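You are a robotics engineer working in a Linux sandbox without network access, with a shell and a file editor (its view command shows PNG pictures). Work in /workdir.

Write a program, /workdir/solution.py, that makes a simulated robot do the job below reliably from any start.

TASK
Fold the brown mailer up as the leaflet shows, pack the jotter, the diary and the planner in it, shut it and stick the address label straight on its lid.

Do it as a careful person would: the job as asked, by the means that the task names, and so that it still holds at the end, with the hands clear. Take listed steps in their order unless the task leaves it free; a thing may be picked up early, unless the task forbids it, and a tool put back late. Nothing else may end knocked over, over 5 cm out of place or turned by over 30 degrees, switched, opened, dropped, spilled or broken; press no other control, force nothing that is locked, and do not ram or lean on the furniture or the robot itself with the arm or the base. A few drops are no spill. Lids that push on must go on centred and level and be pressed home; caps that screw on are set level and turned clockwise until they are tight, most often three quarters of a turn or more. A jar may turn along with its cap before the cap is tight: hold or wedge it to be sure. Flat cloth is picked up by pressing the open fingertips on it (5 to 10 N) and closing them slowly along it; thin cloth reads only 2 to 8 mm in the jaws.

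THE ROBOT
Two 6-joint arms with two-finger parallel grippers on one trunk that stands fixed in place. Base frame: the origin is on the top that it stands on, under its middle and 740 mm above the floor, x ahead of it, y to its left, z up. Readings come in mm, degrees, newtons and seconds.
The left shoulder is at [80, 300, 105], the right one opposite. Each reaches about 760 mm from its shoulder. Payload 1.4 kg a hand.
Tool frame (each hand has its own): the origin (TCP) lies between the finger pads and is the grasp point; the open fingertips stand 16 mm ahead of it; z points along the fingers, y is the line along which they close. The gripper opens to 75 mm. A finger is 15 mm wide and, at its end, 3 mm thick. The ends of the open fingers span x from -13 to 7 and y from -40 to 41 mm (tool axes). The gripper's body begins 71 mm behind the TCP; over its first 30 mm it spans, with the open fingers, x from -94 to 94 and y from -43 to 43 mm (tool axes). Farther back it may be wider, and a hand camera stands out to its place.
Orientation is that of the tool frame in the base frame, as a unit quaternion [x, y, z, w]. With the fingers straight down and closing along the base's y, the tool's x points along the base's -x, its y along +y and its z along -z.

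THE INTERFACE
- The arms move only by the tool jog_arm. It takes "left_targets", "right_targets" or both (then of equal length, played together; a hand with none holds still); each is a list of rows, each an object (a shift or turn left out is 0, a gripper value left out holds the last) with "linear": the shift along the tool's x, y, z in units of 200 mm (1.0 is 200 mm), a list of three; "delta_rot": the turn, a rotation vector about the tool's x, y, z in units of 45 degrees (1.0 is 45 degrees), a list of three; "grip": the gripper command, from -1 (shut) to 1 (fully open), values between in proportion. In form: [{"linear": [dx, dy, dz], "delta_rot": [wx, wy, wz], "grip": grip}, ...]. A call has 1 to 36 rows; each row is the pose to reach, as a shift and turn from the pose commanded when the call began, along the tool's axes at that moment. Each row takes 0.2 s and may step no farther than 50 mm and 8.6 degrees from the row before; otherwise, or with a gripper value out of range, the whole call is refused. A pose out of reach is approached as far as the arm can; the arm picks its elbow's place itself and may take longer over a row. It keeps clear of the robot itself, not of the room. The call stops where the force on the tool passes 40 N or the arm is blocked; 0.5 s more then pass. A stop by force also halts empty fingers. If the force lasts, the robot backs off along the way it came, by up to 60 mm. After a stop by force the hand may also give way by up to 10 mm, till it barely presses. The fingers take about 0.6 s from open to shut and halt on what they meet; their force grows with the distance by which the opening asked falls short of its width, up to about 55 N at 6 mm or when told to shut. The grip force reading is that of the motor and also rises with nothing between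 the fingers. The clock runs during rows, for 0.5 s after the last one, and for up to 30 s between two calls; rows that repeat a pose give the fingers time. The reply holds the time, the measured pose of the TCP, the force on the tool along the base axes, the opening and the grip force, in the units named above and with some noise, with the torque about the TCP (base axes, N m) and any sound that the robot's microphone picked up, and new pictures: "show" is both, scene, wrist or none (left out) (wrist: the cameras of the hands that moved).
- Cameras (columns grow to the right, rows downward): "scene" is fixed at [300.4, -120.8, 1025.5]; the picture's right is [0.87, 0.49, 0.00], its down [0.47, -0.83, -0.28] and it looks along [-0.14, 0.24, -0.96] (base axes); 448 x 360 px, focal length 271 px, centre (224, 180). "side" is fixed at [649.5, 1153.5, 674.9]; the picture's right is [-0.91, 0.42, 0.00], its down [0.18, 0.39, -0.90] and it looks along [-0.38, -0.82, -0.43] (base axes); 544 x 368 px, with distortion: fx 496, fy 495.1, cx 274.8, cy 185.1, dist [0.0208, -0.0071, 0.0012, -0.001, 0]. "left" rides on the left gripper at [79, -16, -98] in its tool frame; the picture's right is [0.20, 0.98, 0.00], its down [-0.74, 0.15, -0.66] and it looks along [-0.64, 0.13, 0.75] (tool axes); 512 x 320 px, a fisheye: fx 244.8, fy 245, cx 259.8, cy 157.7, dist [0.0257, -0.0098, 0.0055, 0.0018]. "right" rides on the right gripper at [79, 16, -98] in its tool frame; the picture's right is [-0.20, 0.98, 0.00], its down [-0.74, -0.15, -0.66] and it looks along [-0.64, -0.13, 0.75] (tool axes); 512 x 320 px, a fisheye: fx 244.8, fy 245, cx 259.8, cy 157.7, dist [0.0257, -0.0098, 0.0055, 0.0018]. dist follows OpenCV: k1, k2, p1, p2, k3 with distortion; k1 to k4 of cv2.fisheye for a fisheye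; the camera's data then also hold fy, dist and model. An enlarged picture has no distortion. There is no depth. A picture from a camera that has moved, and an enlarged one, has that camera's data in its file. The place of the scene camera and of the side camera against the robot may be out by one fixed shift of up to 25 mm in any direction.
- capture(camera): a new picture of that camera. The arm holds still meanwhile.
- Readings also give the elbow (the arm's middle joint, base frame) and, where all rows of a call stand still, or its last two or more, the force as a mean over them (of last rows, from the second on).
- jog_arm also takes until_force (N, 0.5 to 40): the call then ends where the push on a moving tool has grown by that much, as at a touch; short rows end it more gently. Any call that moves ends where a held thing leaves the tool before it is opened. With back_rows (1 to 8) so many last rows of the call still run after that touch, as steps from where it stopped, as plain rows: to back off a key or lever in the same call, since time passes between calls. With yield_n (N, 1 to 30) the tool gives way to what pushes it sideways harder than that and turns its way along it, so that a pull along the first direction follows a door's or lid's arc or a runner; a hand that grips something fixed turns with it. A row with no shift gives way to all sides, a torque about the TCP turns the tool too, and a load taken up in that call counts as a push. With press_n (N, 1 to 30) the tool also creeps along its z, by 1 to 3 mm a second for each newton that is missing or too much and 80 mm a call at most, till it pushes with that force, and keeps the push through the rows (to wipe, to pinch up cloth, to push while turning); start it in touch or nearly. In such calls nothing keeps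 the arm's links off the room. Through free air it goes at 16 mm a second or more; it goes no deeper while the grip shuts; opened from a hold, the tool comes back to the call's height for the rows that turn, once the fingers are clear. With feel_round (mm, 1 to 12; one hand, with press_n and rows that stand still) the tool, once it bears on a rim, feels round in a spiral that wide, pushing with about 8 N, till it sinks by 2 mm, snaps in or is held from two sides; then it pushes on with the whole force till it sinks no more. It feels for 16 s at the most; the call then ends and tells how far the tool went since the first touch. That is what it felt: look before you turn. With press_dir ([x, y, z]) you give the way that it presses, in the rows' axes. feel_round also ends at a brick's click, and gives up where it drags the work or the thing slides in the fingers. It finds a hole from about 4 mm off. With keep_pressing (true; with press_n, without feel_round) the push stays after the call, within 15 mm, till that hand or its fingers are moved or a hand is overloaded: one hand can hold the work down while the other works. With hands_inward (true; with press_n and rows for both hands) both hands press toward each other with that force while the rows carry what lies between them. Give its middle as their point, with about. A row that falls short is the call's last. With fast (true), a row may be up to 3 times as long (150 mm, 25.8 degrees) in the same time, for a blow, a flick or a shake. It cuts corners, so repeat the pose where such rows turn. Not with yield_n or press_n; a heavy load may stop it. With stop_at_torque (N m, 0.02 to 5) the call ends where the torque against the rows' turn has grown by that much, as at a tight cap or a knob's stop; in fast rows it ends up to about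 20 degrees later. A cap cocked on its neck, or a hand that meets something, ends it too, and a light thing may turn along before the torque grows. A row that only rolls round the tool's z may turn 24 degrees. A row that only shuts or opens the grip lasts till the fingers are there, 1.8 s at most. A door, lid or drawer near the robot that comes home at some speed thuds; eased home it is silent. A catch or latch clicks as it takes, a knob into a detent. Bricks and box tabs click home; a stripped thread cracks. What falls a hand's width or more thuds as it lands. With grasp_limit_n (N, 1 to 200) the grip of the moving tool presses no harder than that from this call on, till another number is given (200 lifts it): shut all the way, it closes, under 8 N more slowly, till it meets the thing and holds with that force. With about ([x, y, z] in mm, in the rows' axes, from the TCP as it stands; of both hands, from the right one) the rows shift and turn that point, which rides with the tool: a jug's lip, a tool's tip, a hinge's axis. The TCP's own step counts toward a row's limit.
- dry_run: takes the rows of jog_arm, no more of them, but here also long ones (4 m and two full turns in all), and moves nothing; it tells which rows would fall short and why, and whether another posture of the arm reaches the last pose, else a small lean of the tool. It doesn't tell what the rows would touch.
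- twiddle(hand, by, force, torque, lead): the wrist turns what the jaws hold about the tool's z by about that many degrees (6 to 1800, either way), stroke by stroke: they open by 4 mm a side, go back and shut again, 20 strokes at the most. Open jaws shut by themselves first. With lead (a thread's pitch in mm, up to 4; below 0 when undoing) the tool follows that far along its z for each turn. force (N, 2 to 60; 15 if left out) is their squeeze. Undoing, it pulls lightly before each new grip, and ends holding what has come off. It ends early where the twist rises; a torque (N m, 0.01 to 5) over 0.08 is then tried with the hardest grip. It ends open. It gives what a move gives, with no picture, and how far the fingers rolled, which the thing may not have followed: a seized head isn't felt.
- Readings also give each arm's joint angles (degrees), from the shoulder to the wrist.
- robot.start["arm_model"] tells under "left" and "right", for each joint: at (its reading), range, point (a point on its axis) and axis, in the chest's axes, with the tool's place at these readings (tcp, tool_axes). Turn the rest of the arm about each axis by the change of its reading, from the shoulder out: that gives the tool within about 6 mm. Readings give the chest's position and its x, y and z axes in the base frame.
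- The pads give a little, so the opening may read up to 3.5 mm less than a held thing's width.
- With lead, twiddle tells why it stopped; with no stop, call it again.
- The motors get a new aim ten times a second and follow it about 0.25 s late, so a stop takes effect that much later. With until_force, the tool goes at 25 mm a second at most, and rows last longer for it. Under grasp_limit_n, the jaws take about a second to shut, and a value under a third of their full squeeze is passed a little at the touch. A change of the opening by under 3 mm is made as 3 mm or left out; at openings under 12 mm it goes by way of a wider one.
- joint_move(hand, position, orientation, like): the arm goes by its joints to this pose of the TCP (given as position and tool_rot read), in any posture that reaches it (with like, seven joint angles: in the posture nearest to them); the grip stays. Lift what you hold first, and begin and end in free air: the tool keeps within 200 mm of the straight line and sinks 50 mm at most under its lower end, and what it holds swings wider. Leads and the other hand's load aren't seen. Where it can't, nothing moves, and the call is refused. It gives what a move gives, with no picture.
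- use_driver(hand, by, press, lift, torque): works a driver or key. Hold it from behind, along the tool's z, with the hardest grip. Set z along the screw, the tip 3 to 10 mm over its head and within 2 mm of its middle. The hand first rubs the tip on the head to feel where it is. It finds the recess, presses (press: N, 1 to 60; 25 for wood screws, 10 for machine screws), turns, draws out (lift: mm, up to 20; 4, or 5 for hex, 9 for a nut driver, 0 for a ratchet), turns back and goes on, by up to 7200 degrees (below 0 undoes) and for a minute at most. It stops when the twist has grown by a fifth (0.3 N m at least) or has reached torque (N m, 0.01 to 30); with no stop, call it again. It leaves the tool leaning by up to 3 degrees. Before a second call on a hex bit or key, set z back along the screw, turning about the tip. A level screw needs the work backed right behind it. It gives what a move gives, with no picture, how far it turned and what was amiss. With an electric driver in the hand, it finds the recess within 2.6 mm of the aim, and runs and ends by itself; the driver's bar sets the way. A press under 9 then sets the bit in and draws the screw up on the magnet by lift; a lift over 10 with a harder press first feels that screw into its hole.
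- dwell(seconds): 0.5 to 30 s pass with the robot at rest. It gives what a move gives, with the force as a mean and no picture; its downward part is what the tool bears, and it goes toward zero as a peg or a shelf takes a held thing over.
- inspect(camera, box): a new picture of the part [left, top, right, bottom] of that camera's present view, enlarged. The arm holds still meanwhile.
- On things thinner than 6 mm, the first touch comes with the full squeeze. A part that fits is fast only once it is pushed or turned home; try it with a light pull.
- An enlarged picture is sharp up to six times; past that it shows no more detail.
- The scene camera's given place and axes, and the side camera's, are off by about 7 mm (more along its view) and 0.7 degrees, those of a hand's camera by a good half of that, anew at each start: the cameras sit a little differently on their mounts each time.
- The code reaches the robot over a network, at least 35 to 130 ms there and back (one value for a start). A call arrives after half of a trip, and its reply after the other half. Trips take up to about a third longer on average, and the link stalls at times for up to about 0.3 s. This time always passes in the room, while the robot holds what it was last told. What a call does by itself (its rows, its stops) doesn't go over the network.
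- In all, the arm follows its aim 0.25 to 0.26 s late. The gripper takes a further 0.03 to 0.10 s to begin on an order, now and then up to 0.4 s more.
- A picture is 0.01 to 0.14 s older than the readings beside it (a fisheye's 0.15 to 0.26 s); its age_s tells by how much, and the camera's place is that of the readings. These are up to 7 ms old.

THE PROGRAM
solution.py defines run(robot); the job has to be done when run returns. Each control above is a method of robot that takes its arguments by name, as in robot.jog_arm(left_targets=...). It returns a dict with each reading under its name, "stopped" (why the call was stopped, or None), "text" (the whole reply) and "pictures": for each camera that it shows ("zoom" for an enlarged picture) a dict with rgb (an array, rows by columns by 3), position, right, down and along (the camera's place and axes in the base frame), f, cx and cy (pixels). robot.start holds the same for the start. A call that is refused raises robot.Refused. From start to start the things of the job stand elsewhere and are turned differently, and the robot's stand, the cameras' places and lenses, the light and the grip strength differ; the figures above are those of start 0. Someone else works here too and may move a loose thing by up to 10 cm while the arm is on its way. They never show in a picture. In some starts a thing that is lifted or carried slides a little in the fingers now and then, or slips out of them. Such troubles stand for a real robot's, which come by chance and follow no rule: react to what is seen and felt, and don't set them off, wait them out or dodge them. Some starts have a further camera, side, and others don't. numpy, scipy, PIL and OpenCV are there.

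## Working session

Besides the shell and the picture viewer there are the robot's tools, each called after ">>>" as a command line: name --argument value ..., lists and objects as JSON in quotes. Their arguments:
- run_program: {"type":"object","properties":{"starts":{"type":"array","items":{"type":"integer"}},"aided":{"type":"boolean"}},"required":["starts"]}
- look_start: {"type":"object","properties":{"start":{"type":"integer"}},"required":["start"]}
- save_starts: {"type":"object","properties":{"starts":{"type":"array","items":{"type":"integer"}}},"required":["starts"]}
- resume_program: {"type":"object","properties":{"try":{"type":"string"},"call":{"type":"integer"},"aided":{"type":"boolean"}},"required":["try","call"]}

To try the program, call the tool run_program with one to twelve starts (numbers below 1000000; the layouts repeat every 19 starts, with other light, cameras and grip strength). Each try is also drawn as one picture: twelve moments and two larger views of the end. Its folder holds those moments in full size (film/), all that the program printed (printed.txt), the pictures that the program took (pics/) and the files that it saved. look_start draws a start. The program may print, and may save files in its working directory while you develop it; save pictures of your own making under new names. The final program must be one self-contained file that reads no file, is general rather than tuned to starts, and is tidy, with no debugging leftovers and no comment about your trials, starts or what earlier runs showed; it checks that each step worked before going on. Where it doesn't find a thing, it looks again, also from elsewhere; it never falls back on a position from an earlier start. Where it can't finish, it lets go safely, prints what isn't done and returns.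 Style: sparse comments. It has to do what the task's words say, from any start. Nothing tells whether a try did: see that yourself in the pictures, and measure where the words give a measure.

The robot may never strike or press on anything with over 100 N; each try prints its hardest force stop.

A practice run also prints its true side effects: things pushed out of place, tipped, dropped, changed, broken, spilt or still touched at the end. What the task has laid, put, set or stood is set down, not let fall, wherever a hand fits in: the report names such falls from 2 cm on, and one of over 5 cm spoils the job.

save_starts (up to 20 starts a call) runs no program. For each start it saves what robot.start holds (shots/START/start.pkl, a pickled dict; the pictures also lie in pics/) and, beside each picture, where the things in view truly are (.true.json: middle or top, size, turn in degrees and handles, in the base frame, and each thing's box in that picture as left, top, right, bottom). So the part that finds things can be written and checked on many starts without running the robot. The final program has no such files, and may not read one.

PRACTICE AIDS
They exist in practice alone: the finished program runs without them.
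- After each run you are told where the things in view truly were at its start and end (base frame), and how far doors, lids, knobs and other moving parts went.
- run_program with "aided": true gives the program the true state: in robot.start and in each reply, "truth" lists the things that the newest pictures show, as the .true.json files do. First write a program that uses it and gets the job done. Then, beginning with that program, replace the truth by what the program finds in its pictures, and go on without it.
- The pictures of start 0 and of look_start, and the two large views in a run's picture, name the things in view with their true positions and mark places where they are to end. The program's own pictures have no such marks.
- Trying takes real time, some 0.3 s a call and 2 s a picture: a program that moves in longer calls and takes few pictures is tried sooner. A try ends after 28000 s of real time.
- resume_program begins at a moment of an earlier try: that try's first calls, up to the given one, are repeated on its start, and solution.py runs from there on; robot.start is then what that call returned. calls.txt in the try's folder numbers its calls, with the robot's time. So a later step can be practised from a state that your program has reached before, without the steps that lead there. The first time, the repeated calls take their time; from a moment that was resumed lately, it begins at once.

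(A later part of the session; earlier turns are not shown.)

```bash
cd /workdir && cat src/base.py src/kin.py src/solids.py src/mailer.py
```

```text
import math
import re
import numpy as np
import cv2
from scipy.spatial.transform import Rotation as Rot
from scipy.optimize import least_squares

EX, EY, EZ = np.eye(3)
DOWN = np.diag([-1.0, 1.0, -1.0])
JOINTS = [0, 1, 3, 4, 5, 6]


def vec(*a):
    return np.array(a, float)


def unit(v):
    v = np.asarray(v, float)
    return v / np.linalg.norm(v)


def rot(axis, deg):
    x, y, z = axis
    c, s = math.cos(math.radians(deg)), math.sin(math.radians(deg))
    k = 1 - c
    return np.array([[c + x * x * k, x * y * k - z * s, x * z * k + y * s],
                     [x * y * k + z * s, c + y * y * k, y * z * k - x * s],
                     [x * z * k - y * s, y * z * k + x * s, c + z * z * k]])


def rotvec(R):
    return np.degrees(Rot.from_matrix(R).as_rotvec())


def from_rotvec(w):
    a = float(np.linalg.norm(w))
    return rot(np.asarray(w) / a, a) if a > 1e-9 else np.eye(3)


def pose(p=(0, 0, 0), R=None):
    T = np.eye(4)
    T[:3, 3] = p
    if R is not None:
        T[:3, :3] = R
    return T


def inv(T):
    return pose(-T[:3, :3].T @ T[:3, 3], T[:3, :3].T)


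def apply(T, P):
    return np.asarray(P, float) @ T[:3, :3].T + T[:3, 3]


def hinge(point, axis, deg):
    R = rot(axis, deg)
    return pose(point - R @ point, R)


def blend(A, B, t):
    w = rotvec(A[:3, :3].T @ B[:3, :3])
    return pose(A[:3, 3] + t * (B[:3, 3] - A[:3, 3]), A[:3, :3] @ from_rotvec(t * w))


def gap(A, B):
    return np.linalg.norm(A[:3, 3] - B[:3, 3]), np.linalg.norm(rotvec(A[:3, :3].T @ B[:3, :3]))


def wrap(a, period=360.0):
    return (a + period / 2) % period - period / 2


def aim(z, x=None, y=None):
    """Tool axes with the fingers along z, and x or y as near as may be to the one given."""
    z = unit(z)
    if x is not None:
        y = unit(np.cross(z, x))
    x = unit(np.cross(y, z))
    return np.column_stack([x, np.cross(z, x), z])


def shift(T, d):
    return pose(T[:3, 3] + d, T[:3, :3])


def flat_pose(x, y, yaw, z=0.0):
    return pose((x, y, z), rot(EZ, yaw))


def heading(v):
    return math.degrees(math.atan2(v[1], v[0]))


def yaw_of(T):
    return heading(T[:3, 1]) - 90


def toward(az, lean, roll=0):
    """Fingers leaning from straight down toward an azimuth; at roll 0 the camera trails them."""
    return rot(EZ, az) @ rot(EY, -lean) @ DOWN @ rot(EZ, roll)


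def tip_at(p, R, part=(-2, 0, 16)):
    return pose(np.asarray(p, float) - R @ np.asarray(part, float), R)
def spin(axis, radians):
    i, j = (axis + 1) % 3, (axis + 2) % 3
    R = np.zeros(np.shape(radians) + (3, 3))
    R[..., axis, axis] = 1
    R[..., i, i] = R[..., j, j] = np.cos(radians)
    R[..., j, i], R[..., i, j] = np.sin(radians), -np.sin(radians)
    return R


class Kinematics:
    """One arm: a turn, three pitch joints, a side swing and a roll. Poses and angles may be stacked."""

    def __init__(self, model, chest):
        at = np.array(model['at'])[JOINTS]
        self.lo, self.hi = np.array(model['range'])[JOINTS].T
        self.square = vec(0, 0, 90, 90, 90, 0)
        T, points, axes = np.eye(4), [], []
        for j, change in zip(JOINTS, self.square - at):
            point, axis = model['point'][j] + chest, unit(model['axis'][j])
            points.append(apply(T, point))
            axes.append(T[:3, :3] @ axis)
            T = T @ hinge(point, axis, change)
        tcp = apply(T, model['tcp'] + chest)
        self.foot = vec(*points[0][:2], 0)
        self.sign = np.sign([axes[0][2], axes[4][0], axes[5][2]])
        wrist = vec(points[5][0], points[5][1], points[4][2])
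        corners = [complex(p[0] - self.foot[0], p[2]) for p in (*points[1:4], wrist)]
        self.shoulder, self.links = corners[0], np.diff(corners)
        self.wrist = DOWN @ (wrist - tcp)

    def skeleton(self, q):
        """Shoulder, elbow, pitch joint and wrist."""
        d = np.radians(np.asarray(q, float) - self.square)
        steps = self.links * np.exp(-1j * np.cumsum(d[..., 1:4], -1))
        c = self.shoulder + np.cumsum(np.concatenate([0 * steps[..., :1], steps], -1), -1)
        az = self.sign[0] * d[..., :1]
        return self.foot + np.stack([c.real * np.cos(az), c.real * np.sin(az), c.imag], -1)

    def forward(self, q):
        d = np.radians(np.asarray(q, float) - self.square)
        R = (spin(2, self.sign[0] * d[..., 0]) @ spin(1, d[..., 1:4].sum(-1)) @ spin(0, self.sign[1] * d[..., 4])
             @ spin(2, self.sign[2] * d[..., 5]) @ DOWN)
        T = np.zeros(d.shape[:-1] + (4, 4))
        T[..., :3, :3], T[..., :3, 3], T[..., 3, 3] = R, self.skeleton(q)[..., 3, :] - R @ self.wrist, 1
        return T

    def inverse(self, T):
        """Joint angles, and what is left of the arm's stretch."""
        T = np.asarray(T)
        w = T[..., :3, 3] + T[..., :3, :3] @ self.wrist - self.foot
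        az = np.arctan2(w[..., 1], w[..., 0])
        R = T[..., :3, :3] @ DOWN
        c, s = np.cos(az)[..., None], np.sin(az)[..., None]
        x, y, z = c * R[..., 0, :] + s * R[..., 1, :], c * R[..., 1, :] - s * R[..., 0, :], R[..., 2, :]
        pitch, swing, roll = np.arctan2(x[..., 2], z[..., 2]), -np.arcsin(np.clip(y[..., 2], -1, 1)), np.arctan2(y[..., 0], y[..., 1])
        span = np.hypot(w[..., 0], w[..., 1]) + 1j * w[..., 2] - self.links[2] * np.exp(-1j * pitch) - self.shoulder
        a, b, reach = *np.abs(self.links[:2]), np.abs(span)
        upper = np.angle(span) + np.arccos(np.clip((a * a + reach ** 2 - b * b) / (2 * a * reach), -1, 1))
        fore = np.angle(span - a * np.exp(1j * upper))
        first, second = np.angle(self.links[0]) - upper, np.angle(self.links[1]) - fore
        d = np.stack([self.sign[0] * az, first, second - first, pitch - second, self.sign[1] * swing, self.sign[2] * roll], -1)
        return self.square + np.degrees(d), (a + b - 6 - reach) / 2
def hand_balls(side, opening):
    """The hand as balls (x, y, z, radius) in tool axes."""
    finger = np.array([(-2, 2, 10, 7), (-6, 3, -3, 10), (-8, 5, -20, 13), (-28, 6, -24, 12), (-10, 10, -42, 16),
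                       (-38, 10, -44, 16), (-66, 11, -52, 14)], float) + (0, opening / 2, 0, 0)
    half, s = max(31, opening / 2 + 17), -1 if side == 'left' else 1
    body = [(x, y, -72, 18) for x in (-78, -44, -10) for y in np.linspace(-half, half, 4)]
    rest = [(-44, 0, -100, 33), (-44, 0, -135, 34), (-44, 0, -166, 36),
            (15, 5 * s, -116, 10), (50, 11 * s, -112, 10), (86, 17 * s, -105, 19)]
    return np.vstack([finger, finger * (1, -1, 1, 1), body, rest])


def moved(T, balls):
    centres = balls[:, :3] @ np.swapaxes(T[..., :3, :3], -1, -2) + T[..., None, :3, 3]
    return np.concatenate([centres, np.broadcast_to(balls[:, 3:], centres.shape[:-1] + (1,))], -1)


def link_balls(kin, q):
    p = kin.skeleton(q)
    t = np.linspace(0, 1, 8)[:, None]
    centres = np.concatenate([p[..., i, None, :] + u * (p[..., i + 1, None, :] - p[..., i, None, :])
                              for i, u in ((0, t[2:]), (1, t[1:]), (2, t[3::4]))], -2)
    return np.concatenate([centres, np.full(centres.shape[:-1] + (1,), 40.0)], -1)


def ball_gap(a, b):
    a, b = a[..., :, None, :], b[..., None, :, :]
    d = np.linalg.norm(a[..., :3] - b[..., :3], axis=-1) - a[..., 3] - b[..., 3]
    return d.min((-1, -2))


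def prism(T, outline, low, high):
    """The planes of a convex outline, raised from low to high in the frame T: twelve sides, then two faces."""
    hull = cv2.convexHull(np.array(outline, np.float32))[:, 0].astype(float)
    hull, sides = np.resize(hull, (12, 2)), np.resize(np.roll(hull, -1, 0) - hull, (12, 2))
    flat = sides[:, ::-1] * (1, -1) / np.linalg.norm(sides, axis=1)[:, None]
    normals = np.vstack([np.c_[flat, np.zeros(12)], EZ, -EZ]) @ T[:3, :3].T
    return np.c_[normals, np.r_[(flat * hull).sum(1), high, -low] + normals @ T[:3, 3]]


def block(T, x, y, low, high):
    return prism(T, [(x[0], y[0]), (x[1], y[0]), (x[1], y[1]), (x[0], y[1])], low, high)


def post(p, r, high):
    return prism(pose((*p[:2], 0)), [(r * math.cos(a), r * math.sin(a)) for a in np.arange(8) * math.pi / 4], 0, high)


def solid_gaps(solids, balls):
    """The clearance between the balls and each solid."""
    planes = np.asarray(solids, np.float32).transpose(1, 0, 2)
    points = balls[..., :3].astype(np.float32)
    d = [points @ p[:, :3].T - p[:, 3] for p in planes]
    side, face = np.maximum.reduce(d[:12]), np.maximum(d[12], d[13])
    depth = np.hypot(np.maximum(side, 0), np.maximum(face, 0)) + np.minimum(np.maximum(side, face), 0)
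    return (depth - balls[..., 3:]).min(-2)
CARD = 3.0
BROWN = vec(0.16, 0.22)


def mirrored(half):
    return half + [(x, -y) for x, y in half[::-1]]


def mailer_panels():
    """Each panel: its parent, its crease (a point, and the axis that folds it in) and its outline on the flat blank."""
    notch = [(124 - 11 * math.cos(a), 11 * math.sin(a)) for a in np.radians([15, 45, 70, 90])]
    round_end = [(-275 - 22 * math.sin(a), 60.3 + 22 * math.cos(a)) for a in np.radians([90, 68, 45, 22, 0])]
    wing = [(-126.5, 87.5), (-128, 96), (-132, 105), (-139, 114.5), (-149, 124), (-162, 134.5), (-176, 143),
            (-212, 143), (-232, 87.5)]
    ear = [(62, 95), (122, 95), (119.5, 125), (105.5, 149.5), (65.5, 149.5), (62, 146)]
    inner = [(56.2, 169.8), (53.3, 233), (42, 233), (41, 235.7), (22, 235.7), (21, 233)]
    inner += [(-x, y) for x, y in inner[::-1]]
    panels = {
        'base': (None, None, None, mirrored([(-59, 98), (59, 98)])),
        'front': ('base', (59, 0), -EY, mirrored(notch + [(124, 95), (59, 95)])),
        'back': ('base', (-59, 0), EY, mirrored([(-124, 95), (-59, 95)])),
        'lid': ('back', (-124, 0), EY, mirrored([(-239, 87.5), (-124, 87.5)])),
        'tuck': ('lid', (-239, 0), EY, mirrored(round_end + [(-239, 82.3)])),
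    }
    for s, tag in ((1, '+'), (-1, '-')):
        for name, parent, y, outline in (
                ('front ear', 'front', 95, ear),
                ('back ear', 'back', 95, [(-x, y) for x, y in ear]),
                ('wing', 'lid', 87.5, wing),
                ('outer', 'base', 98, [(-60.5, 98), (60.5, 98), (60.5, 163.3), (-60.5, 163.3)]),
                ('top', 'outer' + tag, 163.3, [(-56.5, 163.3), (56.5, 163.3), (56.5, 169.8), (-56.5, 169.8)]),
                ('inner', 'top' + tag, 169.8, inner)):
            panels[name + tag] = (parent, (0, s * y), s * EX, [(u, s * v) for u, v in outline])
    return panels


PANELS = mailer_panels()


def panel_poses(M, folds):
    """Where each panel's flat coordinates lie, for the mailer's pose M and the creases' angles."""
    out = {}
    for name, (parent, point, axis, _) in PANELS.items():
        out[name] = M if parent is None else out[parent] @ hinge(vec(*point, CARD / 2), axis, folds.get(name, 0.0))
    return out


def inside(outline, P):
    """Which of the points lie within the outline."""
    hit = np.zeros(P.shape[:-1], bool)
    for (x0, y0), (x1, y1) in zip(outline, outline[1:] + outline[:1]):
        if y0 != y1:
            hit ^= ((y0 > P[..., 1]) != (y1 > P[..., 1])) & (P[..., 0] < x0 + (P[..., 1] - y0) * (x1 - x0) / (y1 - y0))
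    return hit


def rim(name, spacing):
    """Points along a panel's outline, with outward normals."""
    outline = np.array(PANELS[name][3], float)
    after = np.roll(outline, -1, 0)
    turn = np.sign(np.sum(outline[:, 0] * after[:, 1] - outline[:, 1] * after[:, 0]))
    points, normals = [], []
    for a, b in zip(outline, after):
        length = np.linalg.norm(b - a)
        n = max(1, round(length / spacing))
        for t in (np.arange(n) + 0.5) / n:
            points.append([*(a + t * (b - a)), 0])
            normals.append(turn * vec(b[1] - a[1], a[0] - b[0], 0) / length)
    return np.array(points), np.array(normals)


def cut_edges(name):
    """The part of a panel's rim that is cut, not creased."""
    points, normals = rim(name, 5)
    cut = np.ones(len(points), bool)
    for other, (parent, _, axis, outline) in PANELS.items():
        if name == parent or other == PANELS[name][0]:
            cut &= ~inside(outline, points + normals)
    return points, normals, cut


RIMS = {name: cut_edges(name) for name in PANELS}
CORNERS = {name: np.array([(*p, CARD / 2) for p in stepped_outline]) for name, stepped_outline in
           ((name, [a + t * (b - a) for a, b in zip(np.array(p[3], float), np.roll(p[3], -1, 0))
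                    for t in np.arange(0, 1, 1 / math.ceil(np.linalg.norm(b - a) / 30))]) for name, p in PANELS.items())}


def crease_frame(M, folds, name):
    """On the crease: x leads from the parent out into the unfolded panel, y is the way it folds, z runs along."""
    parent, point, axis, _ = PANELS[name]
    return panel_poses(M, folds)[parent] @ pose((*point, CARD / 2), np.column_stack([np.cross(EZ, axis), EZ, axis]))
```

```bash
cd /workdir && cat src/arm.py
```

```text
class Trouble(Exception):
    pass


class Arm:
    """Poses are the true ones: the motors' readings, corrected by the offsets that the hand camera has shown."""

    SPEED = vec(1, 1, 1, 0.6, 0.6, 0.4)

    def __init__(self, rig, side):
        self.rig, self.side = rig, side
        self.kin = Kinematics(rig.start['arm_model'][side], np.array(rig.start['chest position']))
        self.offsets, self.place, self.mount = np.zeros(6), np.eye(4), np.eye(4)
        self.load = np.zeros((0, 4))
        self.read(rig.start)
        self.told, self.goal = self.shown, self.T

    def read(self, reply):
        s = self.side + '_'
        if s + 'position' in reply:
            self.shown = pose(reply[s + 'position'], Rot.from_quat(reply[s + 'tool_rot']).as_matrix())
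            self.q = self.kin.inverse(self.shown)[0]
            self.force, self.opening = np.array(reply[s + 'contact_force']), reply[s + 'opening']

    @property
    def T(self):
        return self.forward(self.q)

    def forward(self, q):
        return self.place @ self.kin.forward(q + self.offsets)

    def solve(self, G):
        """The motors' angles for a pose, and their margin to the limits (below 0: out of reach)."""
        q, stretch = self.kin.inverse(inv(self.place) @ np.asarray(G))
        q = q - self.offsets
        return q, np.minimum(stretch, np.minimum(q - self.kin.lo, self.kin.hi - q).min(-1))

    def balls(self, q=None, opening=None):
        q = self.q if q is None else q
        hand = np.vstack([hand_balls(self.side, self.opening if opening is None else opening), self.load])
        return np.concatenate([moved(self.forward(q), hand), link_balls(self.kin, q + self.offsets)], -2)

    def clearance(self, q, solids, opening=None):
        balls = self.balls(q, opening)
        others = np.vstack([self.other.balls(), self.rig.columns[self.other.side]])
        joints, t = self.kin.skeleton(q)[..., :2, None, :], np.linspace(0, 0.6, 5)[:, None]
        upper = joints[..., 0, :, :] * (1 - t) + joints[..., 1, :, :] * t
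        own = np.minimum(ball_gap(balls[..., :-15, :], self.rig.columns[self.side]),
                         ball_gap(balls[..., :-15, :], np.concatenate([upper, 52 + 0 * upper[..., :1]], -1)))
        return np.minimum(np.minimum(solid_gaps(solids, balls).min(-1), own), ball_gap(balls, others) - 15)

    def follow(self, path, widths=None, hold=0, **how):
        """Plays a path of true poses. False if a stop cut it short."""
        q, margin = self.solve(path)
        if margin.min() < -8:
            raise Trouble(f'out of reach for the {self.side} arm')
        todo = list(zip(self.kin.forward(np.clip(q, self.kin.lo + 2.5, self.kin.hi - 2.5)), widths or [None] * len(q)))
        todo += todo[-1:] * hold
        self.goal, misses = path[-1], 0
        while todo:
            todo = [(P, width) for (A, _), (B, width) in zip([(self.told, None)] + todo, todo) for P in stepped([A, B], 48, 8.3)]
            part, back = todo[:36], inv(self.told)
            rows = [{'linear': ((back @ P)[:3, 3] / 200).tolist(), 'delta_rot': (rotvec((back @ P)[:3, :3]) / 45).tolist(),
                     **({} if width is None else {'grip': float(np.clip(width / 37.5 - 1, -1, 1))})} for P, width in part]
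            self.reply = self.rig.call('jog_arm', **{self.side + '_targets': rows}, **how)
            why = self.reply['stopped']
            short = next((text for key, text in self.reply.items() if 'out of reach' in key), None)
            misses += bool(short)
            if not why and not short:
                self.told, todo = part[-1][0], todo[36:]
                continue
            self.told, todo = self.shown, todo[int((re.findall(r'row (\d+)', why or short) or [1])[0]):]
            if misses > 5 or why and (len(self.load) or 'held thing left' not in why):
                self.goal = self.T
                return False
        return True

    def line(self, *goals, step=15, turn=6, width=None, hold=0, **how):
        path = stepped([self.goal, *goals], step, turn)
        return self.follow(path, [width] * len(path), hold, **how)

    def grip(self, width, **how):
        self.follow([self.goal], [width], **how)
        return self.opening

    def settle(self, within=1.5, times=3):
        for _ in range(times):
            d, a = gap(self.T, self.goal)
            if d < within and a < within:
                break
            self.told = self.shown
            self.follow([self.goal], hold=1)

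    def route(self, q0, q1, solids, opening, berth):
        """A way through joint space that keeps its distance, by two trees grown toward each other."""
        ends = np.array([q0, q1])
        room = self.clearance(ends, solids, opening) - 1

        def length(a, b):
            return np.linalg.norm((a - b) * self.SPEED, axis=-1)

        def free(a, b):
            q = np.linspace(a, b, 2 + int(length(a, b) / 1.5))
            need = np.minimum(berth, (room + 0.8 * np.maximum(length(q[:, None], ends) - 2, 0)).min(-1))
            bad = self.clearance(q, solids, opening) < need
            return q[:bad.argmax()] if bad.any() else q, not bad.any()

        way = [q0, q1] if free(q0, q1)[1] else None
        trees, random = ([[q0]], [[q1]]), self.rig.random
        for i in range(250):
            if way:
                break
            target = q0 + random.random() * (q1 - q0) + random.normal(size=6) * (8 + i / 10) / self.SPEED
            target = np.clip(target, self.kin.lo + 5, self.kin.hi - 5)
            branches = []
            for tree in trees[::1 if i % 2 else -1]:
                branch = tree[length(np.array([b[-1] for b in tree]), target).argmin()]
                part, reached = free(branch[-1], target)
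                if len(part) < 3 and not reached:
                    break
                target = part[-1]
                tree.append(branch + [target])
                branches.append(tree[-1])
            if len(branches) == 2 and reached:
                way = trees[0][-1] + trees[1][-1][-2::-1]
        if not way:
            return self.route(q0, q1, solids, opening, berth - 13) if berth > 15 else None
        for _ in range(3 if len(way) > 2 else 0):
            fine = np.vstack([np.linspace(a, b, 3, endpoint=False) for a, b in zip(way, way[1:])] + [way[-1]])[::-1]
            way, i = [fine[0]], 0
            while i < len(fine) - 1:
                i = next((j for j in range(len(fine) - 1, i + 1, -1) if free(fine[i], fine[j])[1]), i + 1)
                way.append(fine[i])
        return way if np.allclose(way[0], q0) else way[::-1]

    def travel(self, G, width=None):
        q1, margin = self.solve(G)
        if margin < 0:
            raise Trouble(f'out of reach for the {self.side} arm')
        if width is not None and abs(width - self.opening) > 4:
            self.grip(width)
        for berth in (25, 25, 38):
            self.told = self.shown
            way = self.route(self.q, q1, self.rig.solids(), self.opening, berth)
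            if not way:
                continue
            path = [self.T]
            for a, b in zip(way, way[1:]):
                n = 2 + int(np.abs((b - a) * self.SPEED).max() / 2.5)
                path += list(self.forward(a + (b - a) * np.sin(np.linspace(0, math.pi / 2, n)[1:, None]) ** 2))
            if self.follow(path[1:]):
                return self.settle(2.5, 2)
            reached = int(np.argmin([sum(gap(P, self.T)) for P in path]))
            self.follow(path[reached::-1][:12])
        raise Trouble(f'no free way for the {self.side} arm')

    def eased(self, G, margin=7):
        """The pose, leaned outward about the TCP as far as the wrist needs."""
        for _ in range(3):
            over = self.solve(G)[0][3] - self.kin.hi[3] + margin
            if over > 0:
                across = unit(np.cross(G[:3, 3] - self.kin.foot, EZ))
                G = pose(G[:3, 3], rot(across, 0.8 * over) @ G[:3, :3])
        return G

    def withdraw(self, distance=50, width=None):
        self.line(self.eased(self.goal @ pose((0, 0, -distance))), width=width)


def stepped(poses, step, turn):
    path = []
    for A, B in zip(poses, poses[1:]):
        d, a = gap(A, B)
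        n = max(1, math.ceil(d / step), math.ceil(a / turn))
        path += [blend(A, B, (i + 1) / n) for i in range(n)]
    return path


class Rig:
    def __init__(self, robot):
        self.robot, self.start, self.random = robot, robot.start, np.random.default_rng(0)
        self.left, self.right = self.arms = Arm(self, 'left'), Arm(self, 'right')
        self.left.other, self.right.other = self.right, self.left
        self.columns = {a.side: np.array([(*a.kin.foot[:2], z, 60) for z in (20, 60, 100)]) for a in self.arms}

    def call(self, name, **arguments):
        reply = getattr(self.robot, name)(**arguments)
        for arm in self.arms:
            arm.read(reply)
        return reply
```

```bash
cd /workdir && sed -n 1,370p src/job.py
```

```text
SIGN = {1: '+', -1: '-'}
LABEL_PLACE = flat_pose(0, 0, 180, 65.5)


def panel(M, name, **folds):
    return panel_poses(M, folds)[name]


def level(M):
    return flat_pose(*M[:2, 3], yaw_of(M))


def label_pinch(az, dip, height=0.0):
    return tip_at((33, -18, height), toward(az, 90 - dip, 90), (-2, 0, 10))


class Job(Rig):
    def __init__(self, robot):
        super().__init__(robot)
        self.M, self.folds, self.edge, self.books, self.held = None, {}, None, {}, None

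    jaws, borne, label = 60, 0, None

    def solids(self, low=True, mailer=True):
        """What the arms keep clear of: the post, the leaflet stands, the bench's other things and the work itself."""
        I, edge = np.eye(4), self.edge or 420
        out = [post((0, 0), 45, 1500), block(pose((-72, 0, 0), rot(EY, -25)), (-400, 0), (-900, 900), -40, 400),
               block(I, (edge - 215 if self.edge else 130, edge - 185), (-900, -338), 0, 205)]
        if low:
            out += [block(I, (-400, edge), (-900, 900), -40, 0), block(I, (-400, edge), (-900, -170), 0, 35)]
        if self.label is None:
            out.append(block(I, (-400, edge), (390, 900), 0, 80))
        else:
            out.append(block(self.label, (-103, 17), FEEDER[2:], -75, 0))
        out += [block(T, (-27, 27), (-43, 43), 0, 16) for T in self.books.values()]
        if mailer and self.M is not None:
            out += [prism(T, PANELS[name][3], 0, CARD) for name, T in panel_poses(self.M, self.folds).items()]
        return out

    def room(self, arm, path, opening, low=True):
        """How far a path keeps from the joints' limits and from all but the mailer."""
        q, margin = arm.solve(path)
        return min(2 * margin.min(), arm.clearance(q, self.solids(low, False), opening).min())

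    def rest(self, arm):
        G = pose((470, 540, 190), toward(30, 35)) if arm is self.left else pose((500, -270, 190), toward(4, 35))
        if gap(arm.T, G)[0] > 25:
            arm.travel(G)

    def wait(self, seconds):
        self.call('dwell', seconds=seconds)

    def survey(self):
        """Finds the blank, then learns from it how far the arms and cameras are out."""
        eyes = self.eyes
        self.rest(self.left)
        self.find_blank()
        view = eyes.scene(apply(self.M, [(x, y, 0) for x in (-297, 124) for y in (-236, 236)]), 10)
        M = self.M
        scene = refine(view, lambda u: (nudged(view.T, u * SCENE_ERRORS), M, {}), np.zeros(6), (12, 8, 4, 3))[1]
        sights, u = [], np.zeros(43)
        for arm in self.arms:
            for G in eyes.viewpoints(arm, M, 8):
                try:
                    arm.travel(G)
                except Trouble:
                    continue
                seen = eyes.hand(arm)

                def state(v):
                    return nudged(seen.T, v * (15, 15, 15, 4, 4, 4)), M, {}

                edges = refine(seen, state, align(seen, state, 6))[1]
                if edges.good > max(70, 0.7 * edges.expected):
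                    sights.append(edges)
            self.rest(arm)
        u, self.M = eyes.adjust(M, scene, sights, u)
        for arm in self.arms:
            arm.goal = arm.T
        for e in sights:
            e.view.T = eyes.camera(e.view.arm, e.view.q)
        self.edge = eyes.table_edge([e.view for e in sights])
        self.note('calibration', len(sights), u[:34].reshape(2, -1) * ARM_ERRORS, self.edge)

    def find_blank(self):
        view = self.eyes.scene()
        best = None
        for yaw in (-25, 0, 25):
            def state(u):
                return view.T, flat_pose(*(vec(230, 170, yaw) + u * (80, 80, 20))), {}
            u, edges = refine(view, state, align(view, state, 3, (10, 4)), (6, 4))
            if best is None or edges.good > best[0]:
                best = edges.good, state(u)[1]
        self.M = best[1]

    def vantages(self, arm, points):
        """Takes the hand camera over each of these points in turn."""
        for x, y in points:
            ways = [arm.eased(pose((x, y, z), toward(heading((x, y, 0) - arm.kin.foot), lean))) for z in (210, 170) for lean in (0, 20)]
            try:
                arm.travel(max(ways, key=lambda G: min(self.room(arm, [G], 75), 15)))
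            except Trouble:
                continue
            yield self.eyes.hand(arm)

    def find_book(self, name):
        """Looks over the whole bench: from above, then through each hand."""
        def views():
            yield self.eyes.scene([(x, y, 0) for x in (-40, 390) for y in (-520, 160)])
            for arm in self.arms:
                self.rest(arm)
            yield self.eyes.scene()
            yield from self.vantages(self.right, [(self.edge - 60, -400), (250, -150)])
            self.rest(self.right)
            yield from self.vantages(self.left, [(260, 120)])

        for view in views():
            T = spot_book(view, name, flat_pose(170, -90, 0), 440)
            if T is not None and -70 < T[0, 3] < self.edge + 20:
                self.books[name] = T
                return
        raise Trouble(f'the {name} is not to be seen')

    def book_grasp(self, name):
        """An arm, its pose across the book, and whether that is upright and central."""
        T = self.books.pop(name)

        def worth(arm, az, lean, along):
            G = T @ tip_at((0, along, 3 + abs(lean) / 10), toward(az, lean))
            room = self.room(arm, [G, arm.eased(shift(G, (0, 0, 60)))], 75, False)
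            return (min(room, 12) * 3 - 10 * (lean != 0) - abs(lean) / 3 - abs(along) / 4 - abs(arm.solve(G)[0][5]) / 30 - 45 * (arm is self.left),
                    arm, G, lean == 0)

        best = max((worth(arm, az, lean, along) for arm in self.arms for az in (90, -90) for lean in (0, 15, -15, 30, -30)
                    for along in (0, 20, -20)), key=lambda way: way[0])
        self.books[name] = T
        return best[1:]

    def sight_book(self, name):
        """Brings a hand over the book, and makes sure through its camera that the book is still there."""
        for _ in range(5):
            if name not in self.books:
                self.find_book(name)
            arm, G, _ = self.book_grasp(name)
            self.rest(arm.other)
            arm.travel(arm.eased(shift(G, (0, 0, 60))), 75)
            was = self.books.pop(name)
            T = spot_book(self.eyes.hand(arm), name, was, 130)
            self.note('sight', name, spot_book.score, T is not None and (inv(was) @ T)[:2, 3], self.book_error(name, T))
            if T is not None:
                self.books[name] = T @ flat_pose(0, 0, 180 * round(yaw_of(inv(was) @ T) / 180))
                grasp = self.book_grasp(name)
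                if gap(was, T)[0] < 30 and grasp[0] is arm:
                    return grasp
        raise Trouble(f'the {name} is not to be found under the hand')

    def carry_path(self, arm, G, end, height, approach):
        """A level way over the table that keeps its distance; the last stretch comes along the approach, unturned."""
        turn = (arm.solve(end)[0] - arm.solve(G)[0]) @ (arm.kin.sign[0], 0, 0, 0, 0, arm.kin.sign[2])
        turn += wrap(yaw_of(end @ inv(G)) - turn)
        first, last, solids, ways = G[:2, 3], end[:2, 3] - approach, self.solids(), []
        for via in [(first + last) / 2] + [vec(x, y) for x in (140, 190, 240, 290) for y in range(-330, 151, 80)]:
            legs = np.linalg.norm(via - first), np.linalg.norm(last - via)
            path = [arm.eased(pose((*p, height + 19), rot(EZ, turn * t) @ G[:3, :3]))
                    for p, t in ((first, 0), (via, legs[0] / (sum(legs) + 1)), (last, 1), (end[:2, 3], 1))]
            q, margin = arm.solve(stepped(path[:3], 25, 12))
            room = np.minimum(arm.clearance(q, solids, BOOK[0]), 25)
            ways.append((min(margin.min(), 3) * 50 + room.min() * 20 + room.mean() * 10 - sum(legs), path))
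        return max(ways, key=lambda way: way[0])[1]

    def carry_book(self, name, arm, G, target, height, approach=(0, 0)):
        """False if the book was missed, or lost on the way."""
        hold = inv(self.books.pop(name)) @ G
        end = max((target @ flat_pose(0, 0, a) @ hold for a in (0, 180)),
                  key=lambda P: min(self.room(arm, [P, arm.eased(shift(P, (0, 0, height)))], 60, False), 14) - abs(arm.solve(P)[0][5]) / 30)
        arm.travel(arm.eased(shift(G, (0, 0, 45))))
        done = arm.line(G, step=10) and abs(arm.grip(0) - BOOK[0]) < 5
        if done:
            arm.load = moved(inv(hold), np.array([(x, y, 8, 12) for x in (-17, 17) for y in (-32, 0, 32)], float))
            done = arm.line(*self.carry_path(arm, G, end, height, approach), hold=1) and arm.opening > 45
            if done:
                arm.settle()
            if arm.opening > 45:
                done = arm.line(end if done else shift(arm.T, (0, 0, G[2, 3] - arm.T[2, 3])), step=10) and done
            arm.load = arm.load[:0]
        arm.grip(60 if done else 75)
        arm.line(arm.eased(shift(arm.goal, (0, 0, max(0, height + 19 - arm.goal[2, 3])))))
        if done:
            self.books[name] = target
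        return done

    def park(self, name):
        """Lays the book aside, at the right; the left hand passes on what only it can reach."""
        spot = flat_pose(self.edge - 48, -245 - 100 * list(COVERS).index(name), 0)
        for _ in range(6):
            arm, G, _ = self.sight_book(name)
            if self.carry_book(name, arm, G, spot if arm is self.right else flat_pose(210, -50, 45), 45) and arm is self.right:
                return
        raise Trouble(f'the {name} cannot be moved')

    def clear_table(self):
        for name in COVERS:
            self.find_book(name)
        for name in sorted(COVERS, key=lambda name: -self.books[name][0, 3]):
            self.park(name)
        self.rest(self.right)

    def stroke(self, arm, path, width, force):
        """Moves the fingertips along the table, pressing."""
        arm.travel(arm.eased(shift(path[0], (0, 0, 30))), width)
        arm.line(path[0], step=10)
        arm.follow([path[0]] * 5 + stepped(path, 8, 3), hold=2, press_n=force)
        arm.told = arm.shown
        arm.line(arm.eased(shift(arm.T, (0, 0, 35))))

    def slide_blank(self):
        """Turns the flat blank by its edge and draws it forward until the front wall juts over the table's edge."""
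        for _ in range(16):
            self.look()
            M, turn = self.M, wrap(-22 - yaw_of(self.M))
            side = -np.sign(turn)
            if abs(turn) > 5:
                way = vec(self.edge - 25 - apply(M, (68, -205, 0))[0], 150 - M[1, 3], 0)
            else:
                way = vec(self.edge + 34, 37, 0) - apply(M, (124, -72, 0))
            if abs(turn) > 5 and -15 < way[0] < 60 and abs(way[1]) < 80:
                path, turn = [pose(apply(M, (side * 68, -205, 17)), toward(60, 0))], np.clip(turn, -24, 24)
                for t in np.linspace(0, 1, 8):
                    path.append(shift(path[-1], -side * (16 + abs(turn) / 0.18) / 8 * rot(EZ, t * turn) @ M[:3, 0]))
                self.rest(self.left)
                self.stroke(self.right, path, 0, 2)
                self.rest(self.right)
            elif abs(way[0]) > 5 or abs(way[1]) > 20:
                way[1] *= abs(way[1]) > 12
                far = np.linalg.norm(way)
                G = pose(apply(M, (-15, 0, CARD + 17)), toward(0, 0, 90))
                self.stroke(self.left, [G, shift(G, way / far * (min(1.15 * far, 120) + min(19, 10 + far)))], 75, 11)
            else:
                return self.rest(self.left)
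        raise Trouble('the blank does not follow the fingers')

    def raise_front(self):
        arm, M = self.right, self.M
        hold = pose((112, -72, CARD / 2), aim(rot(EZ, 133) @ EX, y=EZ))

        def at(a):
            return shift(panel(M, 'front', front=a) @ hold, (0, 0, min(4, a / 15)))

        arm.travel(at(25) @ pose((0, 0, -45)), 75)
        arm.line(at(25), step=10)
        if arm.grip(0) < 1:
            raise Trouble('the front wall is not between the fingers')
        arm.follow([at(a) for a in range(30, 121, 5)], hold=15)
        arm.follow([at(a) for a in range(115, 69, -5)])
        arm.grip(50)
        arm.withdraw()
        self.folds['front'] = 63
        self.rest(arm)

    def take_front(self, y, lean, angle):
        """The left hand takes the front wall from above; self.held is its pose on that wall."""
        arm, M = self.left, level(self.M)
        self.held = pose((104, y, CARD / 2), aim(rot(EZ, 180 + np.sign(y) * lean) @ EX, x=np.sign(y) * EY))
        G = panel(M, 'front', front=angle) @ self.held
        slack = (panel(M, 'front', **self.folds) @ self.held - G)[:3, 3] * (1, 1, 0)
        G = shift(G, slack)
        arm.travel(arm.eased(G @ pose((0, 0, -55))), self.jaws)
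        arm.line(G, step=10)
        if arm.grip(0) < 1:
            raise Trouble('the front wall is not between the fingers')
        self.M, self.folds['front'], self.borne = shift(M, slack), angle, 0

    def holder_pose(self, M, angle=None):
        return panel(M, 'front', front=self.folds['front'] if angle is None else angle) @ self.held

    def move_box(self, *goals, lift=2):
        path, hand = stepped([self.M, *goals], 10, 4), inv(self.M) @ shift(self.left.goal, (0, 0, self.borne))
        self.left.follow([shift(M @ hand, (0, 0, lift)) for M in path] + [path[-1] @ hand], hold=1)
        self.M, self.borne = goals[-1], 0

    def let_go(self):
        self.left.grip(self.jaws - 8)
        self.left.withdraw(55)
        self.held = None

    def set_front(self):
        self.look('front')
        self.take_front(45, 12, 80)
        self.move_box(flat_pose(352, 138, 0))
        self.left.follow([shift(self.holder_pose(self.M, a), (0, 0, 2)) for a in range(85, 156, 5)])
        self.wait(25)
        self.left.follow([self.holder_pose(self.M, a) for a in range(150, 89, -5)])
        self.folds['front'] = 90

    def raise_back(self):
        arm, M = self.right, self.M
        self.move_box(M @ hinge(vec(0, 236, 0), -EX, 20), lift=0)
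        self.M, self.folds['front'] = self.M @ hinge(vec(59, 0, 0), EY, -6), 84
        self.look('front', tilted=True)
        hold = pose((-103, -133, CARD / 2), aim(rot(EZ, 67) @ EX, x=EX))
        G = panel(self.M, 'back ear-', **self.folds) @ hold
        arm.travel(G @ pose((0, 0, -40)), 55)
        arm.line(G, step=10)
        if arm.grip(0) < 1:
            raise Trouble('the back ear is not between the fingers')
        self.let_go()
        self.left.travel(pose((220, 720, 230), toward(70, 35)))

        def box(t, pitch):
            return M @ flat_pose(-72 * t, -6 - 12 * t, -12 * t) @ hinge(vec(59, 0, 0), EY, pitch)

        def at(a, t, pitch):
            return panel(box(t, pitch), 'back ear-', **{'back': a, 'back ear-': min(0, 0.7 * (122 - a))}) @ hold

        arm.line(at(0, 0, 34), step=8, turn=4)
        arm.follow([at(a, min(1, a / 70), np.interp(a, (0, 90), (34, 23))) for a in range(5, 163, 4)], hold=1)
        self.M, self.folds['back'] = box(1, 23), 152
        self.look('back', tilted=True)
        self.wait(30)
        arm.follow([at(a, 1, np.interp(a, (90, 120), (6, 23))) for a in range(155, 89, -5)], hold=1)
        arm.grip(40)
        arm.withdraw()
        self.M, self.folds['back'] = box(1, 0), 85
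        self.rest(arm)

    def hold_for(self, s):
        self.look('front', 'back', 'lid')
        self.rest(self.right)
        self.take_front(-s * 70, 15, 86)
        if s < 0:
            self.move_box(flat_pose(275, 145, 5))
        else:
            tip = hinge(vec(0, -100, 0), EX, 4)
            self.move_box(self.M @ tip, flat_pose(290, 110, -100) @ tip, flat_pose(305, 110, -150) @ tip,
                          flat_pose(275, 160, 168) @ tip, flat_pose(275, 160, 168))
        self.bear_down()

    def bear_down(self):
        self.left.settle()
        self.left.line(shift(self.left.goal, (0, 0, self.borne - 2)))
        self.borne = 2

    def regrip(self, angle):
        """The wall turns a little between the pads whenever they bear the box."""
        self.left.grip(30)
        self.look('front')
        self.M, self.folds['front'], self.borne = level(self.M), angle, 0
        self.left.line(self.holder_pose(self.M))
        self.left.settle()
        self.left.grip(0)
        self.bear_down()

    def fold_ear(self, s, end):
        arm, name = self.right, f'{end} ear{SIGN[s]}'
        self.look('back', 'lid')
        x, first, last = (-99, vec(80, 60, 70), vec(135, 50, 20)) if end == 'back' else (95, vec(95, 45, 0), vec(62, 50, -12))
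        wall = self.folds[end]

        def at(a):
            az, lean, roll = first + (last - first) * max(a, 0) / 165
            folds = {name: a, end: np.interp(a, (90, 160), (wall, min(wall, 68) if end == 'back' and s < 0 else wall - 2))}
            p = apply(panel(self.M, name, **folds), (x, s * 136, -4))
            return tip_at(p, self.M[:3, :3] @ toward(-s * az, lean, -s * roll))

        arm.travel(at(-30) @ pose((0, 0, -50)), 0)
        arm.line(at(-30), step=10)
        arm.follow([at(a) for a in range(-22, 169, 10)])
        self.look(name)
        self.wait(20)
```

```bash
cd /workdir && sed -n 371,730p src/job.py
```

```text
        arm.follow([at(a) for a in range(155, 49, -15)])
        arm.withdraw(70)
        self.folds[name] = 90
        self.look(name)

    def right_back(self, s):
        """Folding its ear has pushed the back wall outward: a push on the wing sets it upright again."""
        arm = self.right

        def at(a, off):
            p = apply(panel(self.M, 'back', back=a), (-190, s * 122, -off))
            return tip_at(p, self.M[:3, :3] @ (toward(70, 50, 45) if s < 0 else toward(-90, 62, 45)))

        self.move_box(flat_pose(275, 145, 5) if s < 0 else flat_pose(275, 150, 170))
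        self.look('back', 'lid')
        start = at(self.folds['back'] - 8, 9)
        arm.travel(start @ pose((0, 0, -45)), 0)
        arm.line(start, at(80, 3), at(97, 3), step=10, hold=3)
        self.look('back', 'lid')
        arm.line(at(76, 9), at(76, 9) @ pose((0, 0, -45)))
        self.folds['back'] = 86
        self.look('back', 'lid')
        if s < 0:
            self.rest(arm)
            self.move_box(flat_pose(265, 155, -30))
        self.regrip(90)

    def raise_flap(self, s):
        """The left hand tips the box so that the right fingers get under the side flap and lift it."""
        arm, M = self.right, flat_pose(275, 145, 5) if s < 0 else flat_pose(275, 160, 182)

        def at(u, z, lean):
            return M @ tip_at((0, s * (98 + u), z), rot(EX, -s * lean) @ aim(-EZ, x=s * EX))

        self.move_box(M, M @ hinge(vec(0, -s * (236 if s < 0 else 100), 0), s * EX, 11 if s < 0 else 14))
        self.look(tilted=True)
        arm.travel(at(170, 60, 58), 0)
        arm.line(at(165, 36, 58), at(100, 34, 58), step=10)
        self.move_box(M, lift=0)
        arc = [at(105 * math.cos(a), 105 * math.sin(a), 60 - 6 * a) for a in np.radians(range(23, 96, 6))]
        arm.follow(arc, hold=15)
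        arm.follow(arc[:1:-2] + [at(125, 80, 58)])
        self.folds['outer' + SIGN[s]] = 50
        self.look('outer' + SIGN[s])

    def roll_side(self, s):
        self.look('outer' + SIGN[s])
        arm, M, tag = self.right, level(self.M), SIGN[s]

        def at(u, z, lean, width):
            R = rot(EX, -s * lean) @ rot(EY, 30) @ aim(-EZ, x=EX)
            return M @ tip_at((6, s * (98 + u), z), R, (-2, -s * np.sign(R[1, 1]) * width / 2, 16))

        def rolled(phi):
            c, n = math.cos(math.radians(phi)), math.sin(math.radians(phi))
            inner = vec(-6.5 * phi / 180, 66.8) + 42 * vec(-n, c) + 1.5 * vec(c, n)
            span = inner - vec(1.5, np.interp(phi, (45, 90, 135, 180), (45, 42, 33, 24.8)))
            width = float(np.linalg.norm(span))
            return at(*inner, min(58, heading(span * (-1, 1))), width), width

        arc = [at(105 * math.cos(a), 105 * math.sin(a), 58 - 5 * a, 0) for a in np.radians(range(35, 96, 6))]
        arm.travel(arc[0], 0)
        arm.follow(arc, hold=1)
        self.folds['outer' + tag] = 88
        self.look('outer' + tag)
        widths = [10, 20, 30, 40, 50, 58, 58]
        arm.follow([at(-9, 104, 50 + w / 8, w) for w in widths], widths)
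        arm.follow(*map(list, zip(*(rolled(phi) for phi in range(20, 181, 5)))), hold=2)
        self.look('outer' + tag)
        arm.grip(0, hold=3)
        self.folds.update({'outer' + tag: 90, 'top' + tag: 90, 'inner' + tag: 90, 'front': 88, 'back': 88})
        arm.grip(40)
        arm.withdraw(70)
        self.let_go()
        self.look('back', 'lid')

    def set_for_packing(self):
        self.rest(self.right)
        self.jaws = 29
        self.look('front', 'back', 'lid')
        self.take_front(-70, 15, 88)
        self.move_box(flat_pose(275, 80, -155))
        self.let_go()
        self.rest(self.left)

    def pack(self, name, layer):
        for _ in range(6):
            self.rest(self.right)
            self.look('back', 'lid')
            place = level(self.M) @ flat_pose(3, 0, 0, CARD + BOOK[2] * layer + 1)
            arm, G, upright = self.sight_book(name)
            if arm is self.left or not upright:
                self.park(name)
                continue
            self.carry_book(name, arm, G, place, 85, -55 * place[:2, 0])
            if gap(arm.T, place)[0] < 160:
                T = spot_book(self.eyes.hand(arm), name, place, 60)
                self.note('packed', name, spot_book.score, T is not None and where(inv(place) @ T))
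                if T is not None:
                    self.books[name] = T
                    if (np.abs(apply(inv(place) @ T, [(x, y, 0) for x in (-27, 27) for y in (-43, 43)])).max(0) < (52, 76, 9)).all():
                        return
        raise Trouble(f'the {name} is not packed')

    def fold_tuck(self):
        arm = self.right
        self.rest(arm)
        self.look('front', 'back', 'lid')
        self.take_front(-70, 15, 88)
        self.move_box(flat_pose(275, 150, 152))
        self.bear_down()
        self.look('back', 'lid')

        def at(a, lid):
            K = crease_frame(self.M, {**self.folds, 'lid': lid}, 'tuck')
            return K @ pose(R=rot(EZ, a)) @ pose((38, 0, 73), rot(EY, -85) @ aim(-EX, y=EY))

        lid = self.folds['lid']
        arm.travel(at(0, lid) @ pose((0, 0, -45)), 50)
        arm.line(at(0, lid), step=10)
        if arm.grip(0) < 1:
            raise Trouble('the tuck is not between the fingers')
        arm.follow([at(a, np.interp(a, (60, 130), (lid, -24))) for a in range(5, 136, 5)])
        self.look('tuck')
        self.wait(15)
        arm.follow([at(a, np.interp(a, (80, 130), (6, -24))) for a in range(130, 79, -5)])
        arm.grip(30)
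        arm.withdraw(50)
        self.folds.update(tuck=76, lid=0)

    def squeeze(self, name, start, radius, station, tilt, flip, most):
        """One finger brings the panel round, the other backs the lid, until the two lie flat on each other."""
        arm = self.right
        self.look('back', 'lid', name)
        K = crease_frame(self.M, self.folds, name)

        def at(a):
            r = np.interp(a, (60, 170), radius)
            tip = rot(EZ, a) @ vec(r, -1.5, 0)
            span = tip + vec(np.interp(a, (45, 90, 135, 180), (22, 25, 32, r)), 1.5, 0)
            width, lean = min(float(np.linalg.norm(span)), 68), min(most, 90 - heading(span))
            R = rot(EZ, -lean) @ rot(EY, tilt) @ aim(-EX, y=flip * EY)
            return K @ tip_at(tip + station * EZ, R, (-2, flip * width / 2, 16)), width

        def sweep(angles, **how):
            arm.follow(*map(list, zip(*map(at, angles))), **how)

        G, width = at(start)
        arm.travel(G @ pose((0, 0, -45)), width)
        arm.line(G, step=10)
        sweep(range(start, 66, 5), hold=1) if start < 30 else None
        self.look(name)
        sweep(range(max(start, 65), 176, 5), hold=2)
        arm.grip(0)
        self.look(name)
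        self.wait(25)
        sweep(range(170, 69, -10), hold=1)
        arm.withdraw(60)
        self.folds[name] = 104
        self.look('back', 'lid', name)

    def fold_wing(self, s):
        self.rest(self.right)
        if s > 0:
            self.let_go()
            self.look('front', 'back', 'lid')
            self.take_front(1, 0, 88)
            self.move_box(flat_pose(280, 140, 135))
        else:
            self.move_box(flat_pose(290, 130, 75), flat_pose(275, 145, 10))
        self.bear_down()
        self.squeeze('wing' + SIGN[s], -22, (47, 32), -s * 180, 5 if s > 0 else -9, s, 42 if s > 0 else 56)

    def set_for_closing(self):
        self.rest(self.right)
        self.move_box(flat_pose(292, 150, 25))
        self.let_go()

    def shut(self):
        """One finger swings the lid down while the other keeps the tuck bent in."""
        arm = self.left
        self.look('back', 'lid', 'tuck')
        rest = self.folds['lid']

        def at(lid, tuck=114, width=None):
            K = crease_frame(self.M, {**self.folds, 'lid': lid}, 'tuck')
            lean = np.interp(lid, (5, 68, 78, 96), (30, 41, 66, 100)) + 0.42 * (114 - tuck)
            tip, out = vec(0.25 * (114 - tuck) - 36, -1.5, 0), rot(EZ, tuck) @ -EY
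            width = width or (1.5 - out @ tip) / (out @ rot(EZ, -lean) @ EY)
            tip -= np.interp(tuck, (66, 85), (0, 6)) * np.interp(lid, (50, 70), (1, 0.3)) * rot(EZ, -25) @ EX
            return K @ tip_at(tip, rot(EZ, -lean) @ rot(EY, -33) @ aim(-EX, y=EY), (-2, -width / 2, 16)), width

        def play(steps, **how):
            arm.follow(*map(list, zip(*steps)), **how)

        G, width = at(rest - 3, 64, 75)
        arm.travel(G @ pose((0, 0, -40)), width)
        arm.line(G, step=10)
        self.look('lid')
        play([at(rest + (a - 66) / 5, a) for a in range(66, 115, 3)], hold=1)
        self.look('lid')
        play(map(at, range(12, 69, 3)))
        self.look('lid')
        play(map(at, range(68, 79, 2)))
        self.look('lid')
        play([at(a, width=46) for a in range(80, 97, 2)], hold=3)
        self.look('lid')
        self.wait(20)
        arm.line(shift(arm.goal, (0, 0, 15)), step=3)
        self.look('lid')
        arm.line(shift(arm.goal, (0, 0, 50)), step=8)
        self.look('lid')
        self.wait(10)
        self.look('lid')

    def find_label(self):
        arm = self.left

        def views():
            bench = [(x, y, 75) for x in (-40, 390) for y in (370, 700)]
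            yield self.eyes.scene(bench)
            arm.travel(pose((330, 200, 210), toward(-20, 30)))
            yield self.eyes.scene(bench)
            yield from self.vantages(arm, [(330, 480), (200, 560)])

        for view in views():
            T = spot_label(view, flat_pose(190, 560, 0, 75), 210, 60, [FEEDER], 0.5)
            if T is not None:
                self.label = T
                self.note('label', spot_label.score, self.label_error())
                return
        raise Trouble('the label is not to be seen')

    def label_grasp(self):
        """The flattest pinch of the label's free corner: the fingers' azimuth, and the hand's pose on the label."""
        def worth(az, dip):
            G = self.label @ label_pinch(az, dip)
            return min(self.room(self.left, [G @ pose((0, 0, -35)), G, shift(G, (0, 0, 70))], 24), 3) * 10 - dip - az / 10

        return max(((az, dip) for az in range(80, 151, 5) for dip in range(10, 31, 3)), key=lambda p: worth(*p))

    def turn_box(self):
        """Pushes the shut box round to where the left hand can lay the label on it."""
        self.find_label()
        arm, az = self.left, self.label_grasp()[0]

        def turned(a):
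            return level(self.M) @ hinge(vec(0, -113 * np.sign(a), 0), EZ, a)

        def worth(a):
            G = turned(a) @ LABEL_PLACE @ label_pinch(az, 28, 8)
            return min(self.room(arm, [G, G @ pose((0, 0, -30)), shift(G, (0, 0, 45))], 12), 20) - abs(a) / 5

        for _ in range(5):
            self.look()
            turn = max(range(-60, 61, 3), key=worth)
            self.note('turn', turn, worth(turn), worth(0))
            if worth(0) > worth(turn) - 6:
                return
            places = [level(self.M) @ flat_pose(16, 0, 0)] + [turned(a) for a in np.linspace(0, turn + 3 * np.sign(turn), 8)]
            ways = [[T @ tip_at((64, np.sign(turn) * 80, 45), toward(180, 12, roll)) for T in places] for roll in (90, 135, 180, -135, -90)]
            path = max(ways, key=lambda way: self.room(arm, way + [shift(way[-1], (0, 0, 45))], 0))
            arm.travel(arm.eased(shift(path[0], (0, 0, 45))), 0)
            arm.line(*path, step=8, hold=2)
            self.M = places[-1]
            away = shift(path[-1], 14 * self.M[:3, 0])
            arm.line(away, arm.eased(shift(away, (0, 0, 50))))

    def pick_label(self):
        arm = self.left
        for _ in range(4):
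            was = self.label
            arm.travel(shift(was @ label_pinch(*self.label_grasp()), (0, 0, 70)), 24)
            T = spot_label(self.eyes.hand(arm), was, 30, 12, [FEEDER], 0.4)
            if T is None:
                self.find_label()
                continue
            self.label = T
            self.note('label close', spot_label.score, self.label_error())
            if gap(was, T)[0] > 15:
                continue
            self.pinch = az, dip = self.label_grasp()
            G = T @ label_pinch(az, dip)
            arm.travel(shift(G @ pose((0, 0, -35)), (0, 0, 12)))
            arm.line(G @ pose((0, 0, -30)), G, step=8)
            arm.settle()
            arm.grip(0)
            arm.line(shift(G, (0, 0, 20)), step=3)
            arm.line(shift(G, 20 * T[:3, 0] + (0, 0, 70)), step=5)
            return

    def dab(self, arm, P, **how):
        arm.line(arm.goal, shift(P, (0, 0, 7)), shift(P, (0, 0, 1)), step=8)
        arm.follow([arm.goal] * 6, press_n=5, **how)
        arm.told = arm.shown

    def lay_label(self):
        """The right fingertips hold the label down while the left finger slides out from under it."""
        arm, other, az = self.left, self.right, self.pinch[0]
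        self.look()
        L = level(self.M) @ LABEL_PLACE
        ahead = L[:3, :3] @ rot(EZ, az) @ EX
        G = shift(L @ label_pinch(az, 28, 9), 7 * ahead)
        arm.travel(shift(G, (0, 0, 45)))
        arm.settle()
        arm.line(G, step=4)
        ways = [tip_at(apply(L, (-12, 12, 0)), toward(a, lean, roll)) for a in range(60, 151, 15) for lean in (15, 30) for roll in (0, 45)]
        P = max(ways, key=lambda P: self.room(other, [P, P @ pose((0, 0, -35))], 0))
        other.travel(P @ pose((0, 0, -40)), 0)
        self.dab(other, P, keep_pressing=True)
        arm.line(shift(G, (0, 0, 3)), width=12, hold=3)
        arm.line(shift(arm.goal, -30 * ahead), step=3)
        arm.line(shift(arm.goal, (0, 0, 40)))
        other.line(shift(P, (0, 0, 30)))
        self.rest(other)
        self.rest(arm)

    def press_label(self):
        arm = self.right
        self.look()
        L = level(self.M) @ LABEL_PLACE
        spots = [tip_at(apply(L, (x, y * (-1) ** i, 0)), toward(60, 15)) for i, x in enumerate(np.linspace(-34, 34, 5)) for y in (24, 8, -8, -24)]
        arm.travel(shift(spots[0], (0, 0, 35)), 0)
        for P in spots:
            self.dab(arm, P)
            arm.goal = shift(P, (0, 0, 7))
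        arm.line(shift(arm.goal, (0, 0, 35)))
        self.rest(arm)
        self.look()

    def steps(self):
        yield self.survey,
        yield self.clear_table,
        yield self.slide_blank,
        yield self.raise_front,
        yield self.set_front,
        yield self.raise_back,
        for s in (-1, 1):
            yield self.hold_for, s
            yield self.fold_ear, s, 'back'
            yield self.fold_ear, s, 'front'
            yield self.raise_flap, s
            yield self.right_back, s
            yield self.roll_side, s
        yield self.set_for_packing,
        for layer, name in enumerate(COVERS):
            yield self.pack, name, layer
        yield self.fold_tuck,
        yield self.fold_wing, 1
        yield self.fold_wing, -1
        yield self.set_for_closing,
        yield self.shut,
        yield self.turn_box,
        yield self.pick_label,
        yield self.lay_label,
        yield self.press_label,
```

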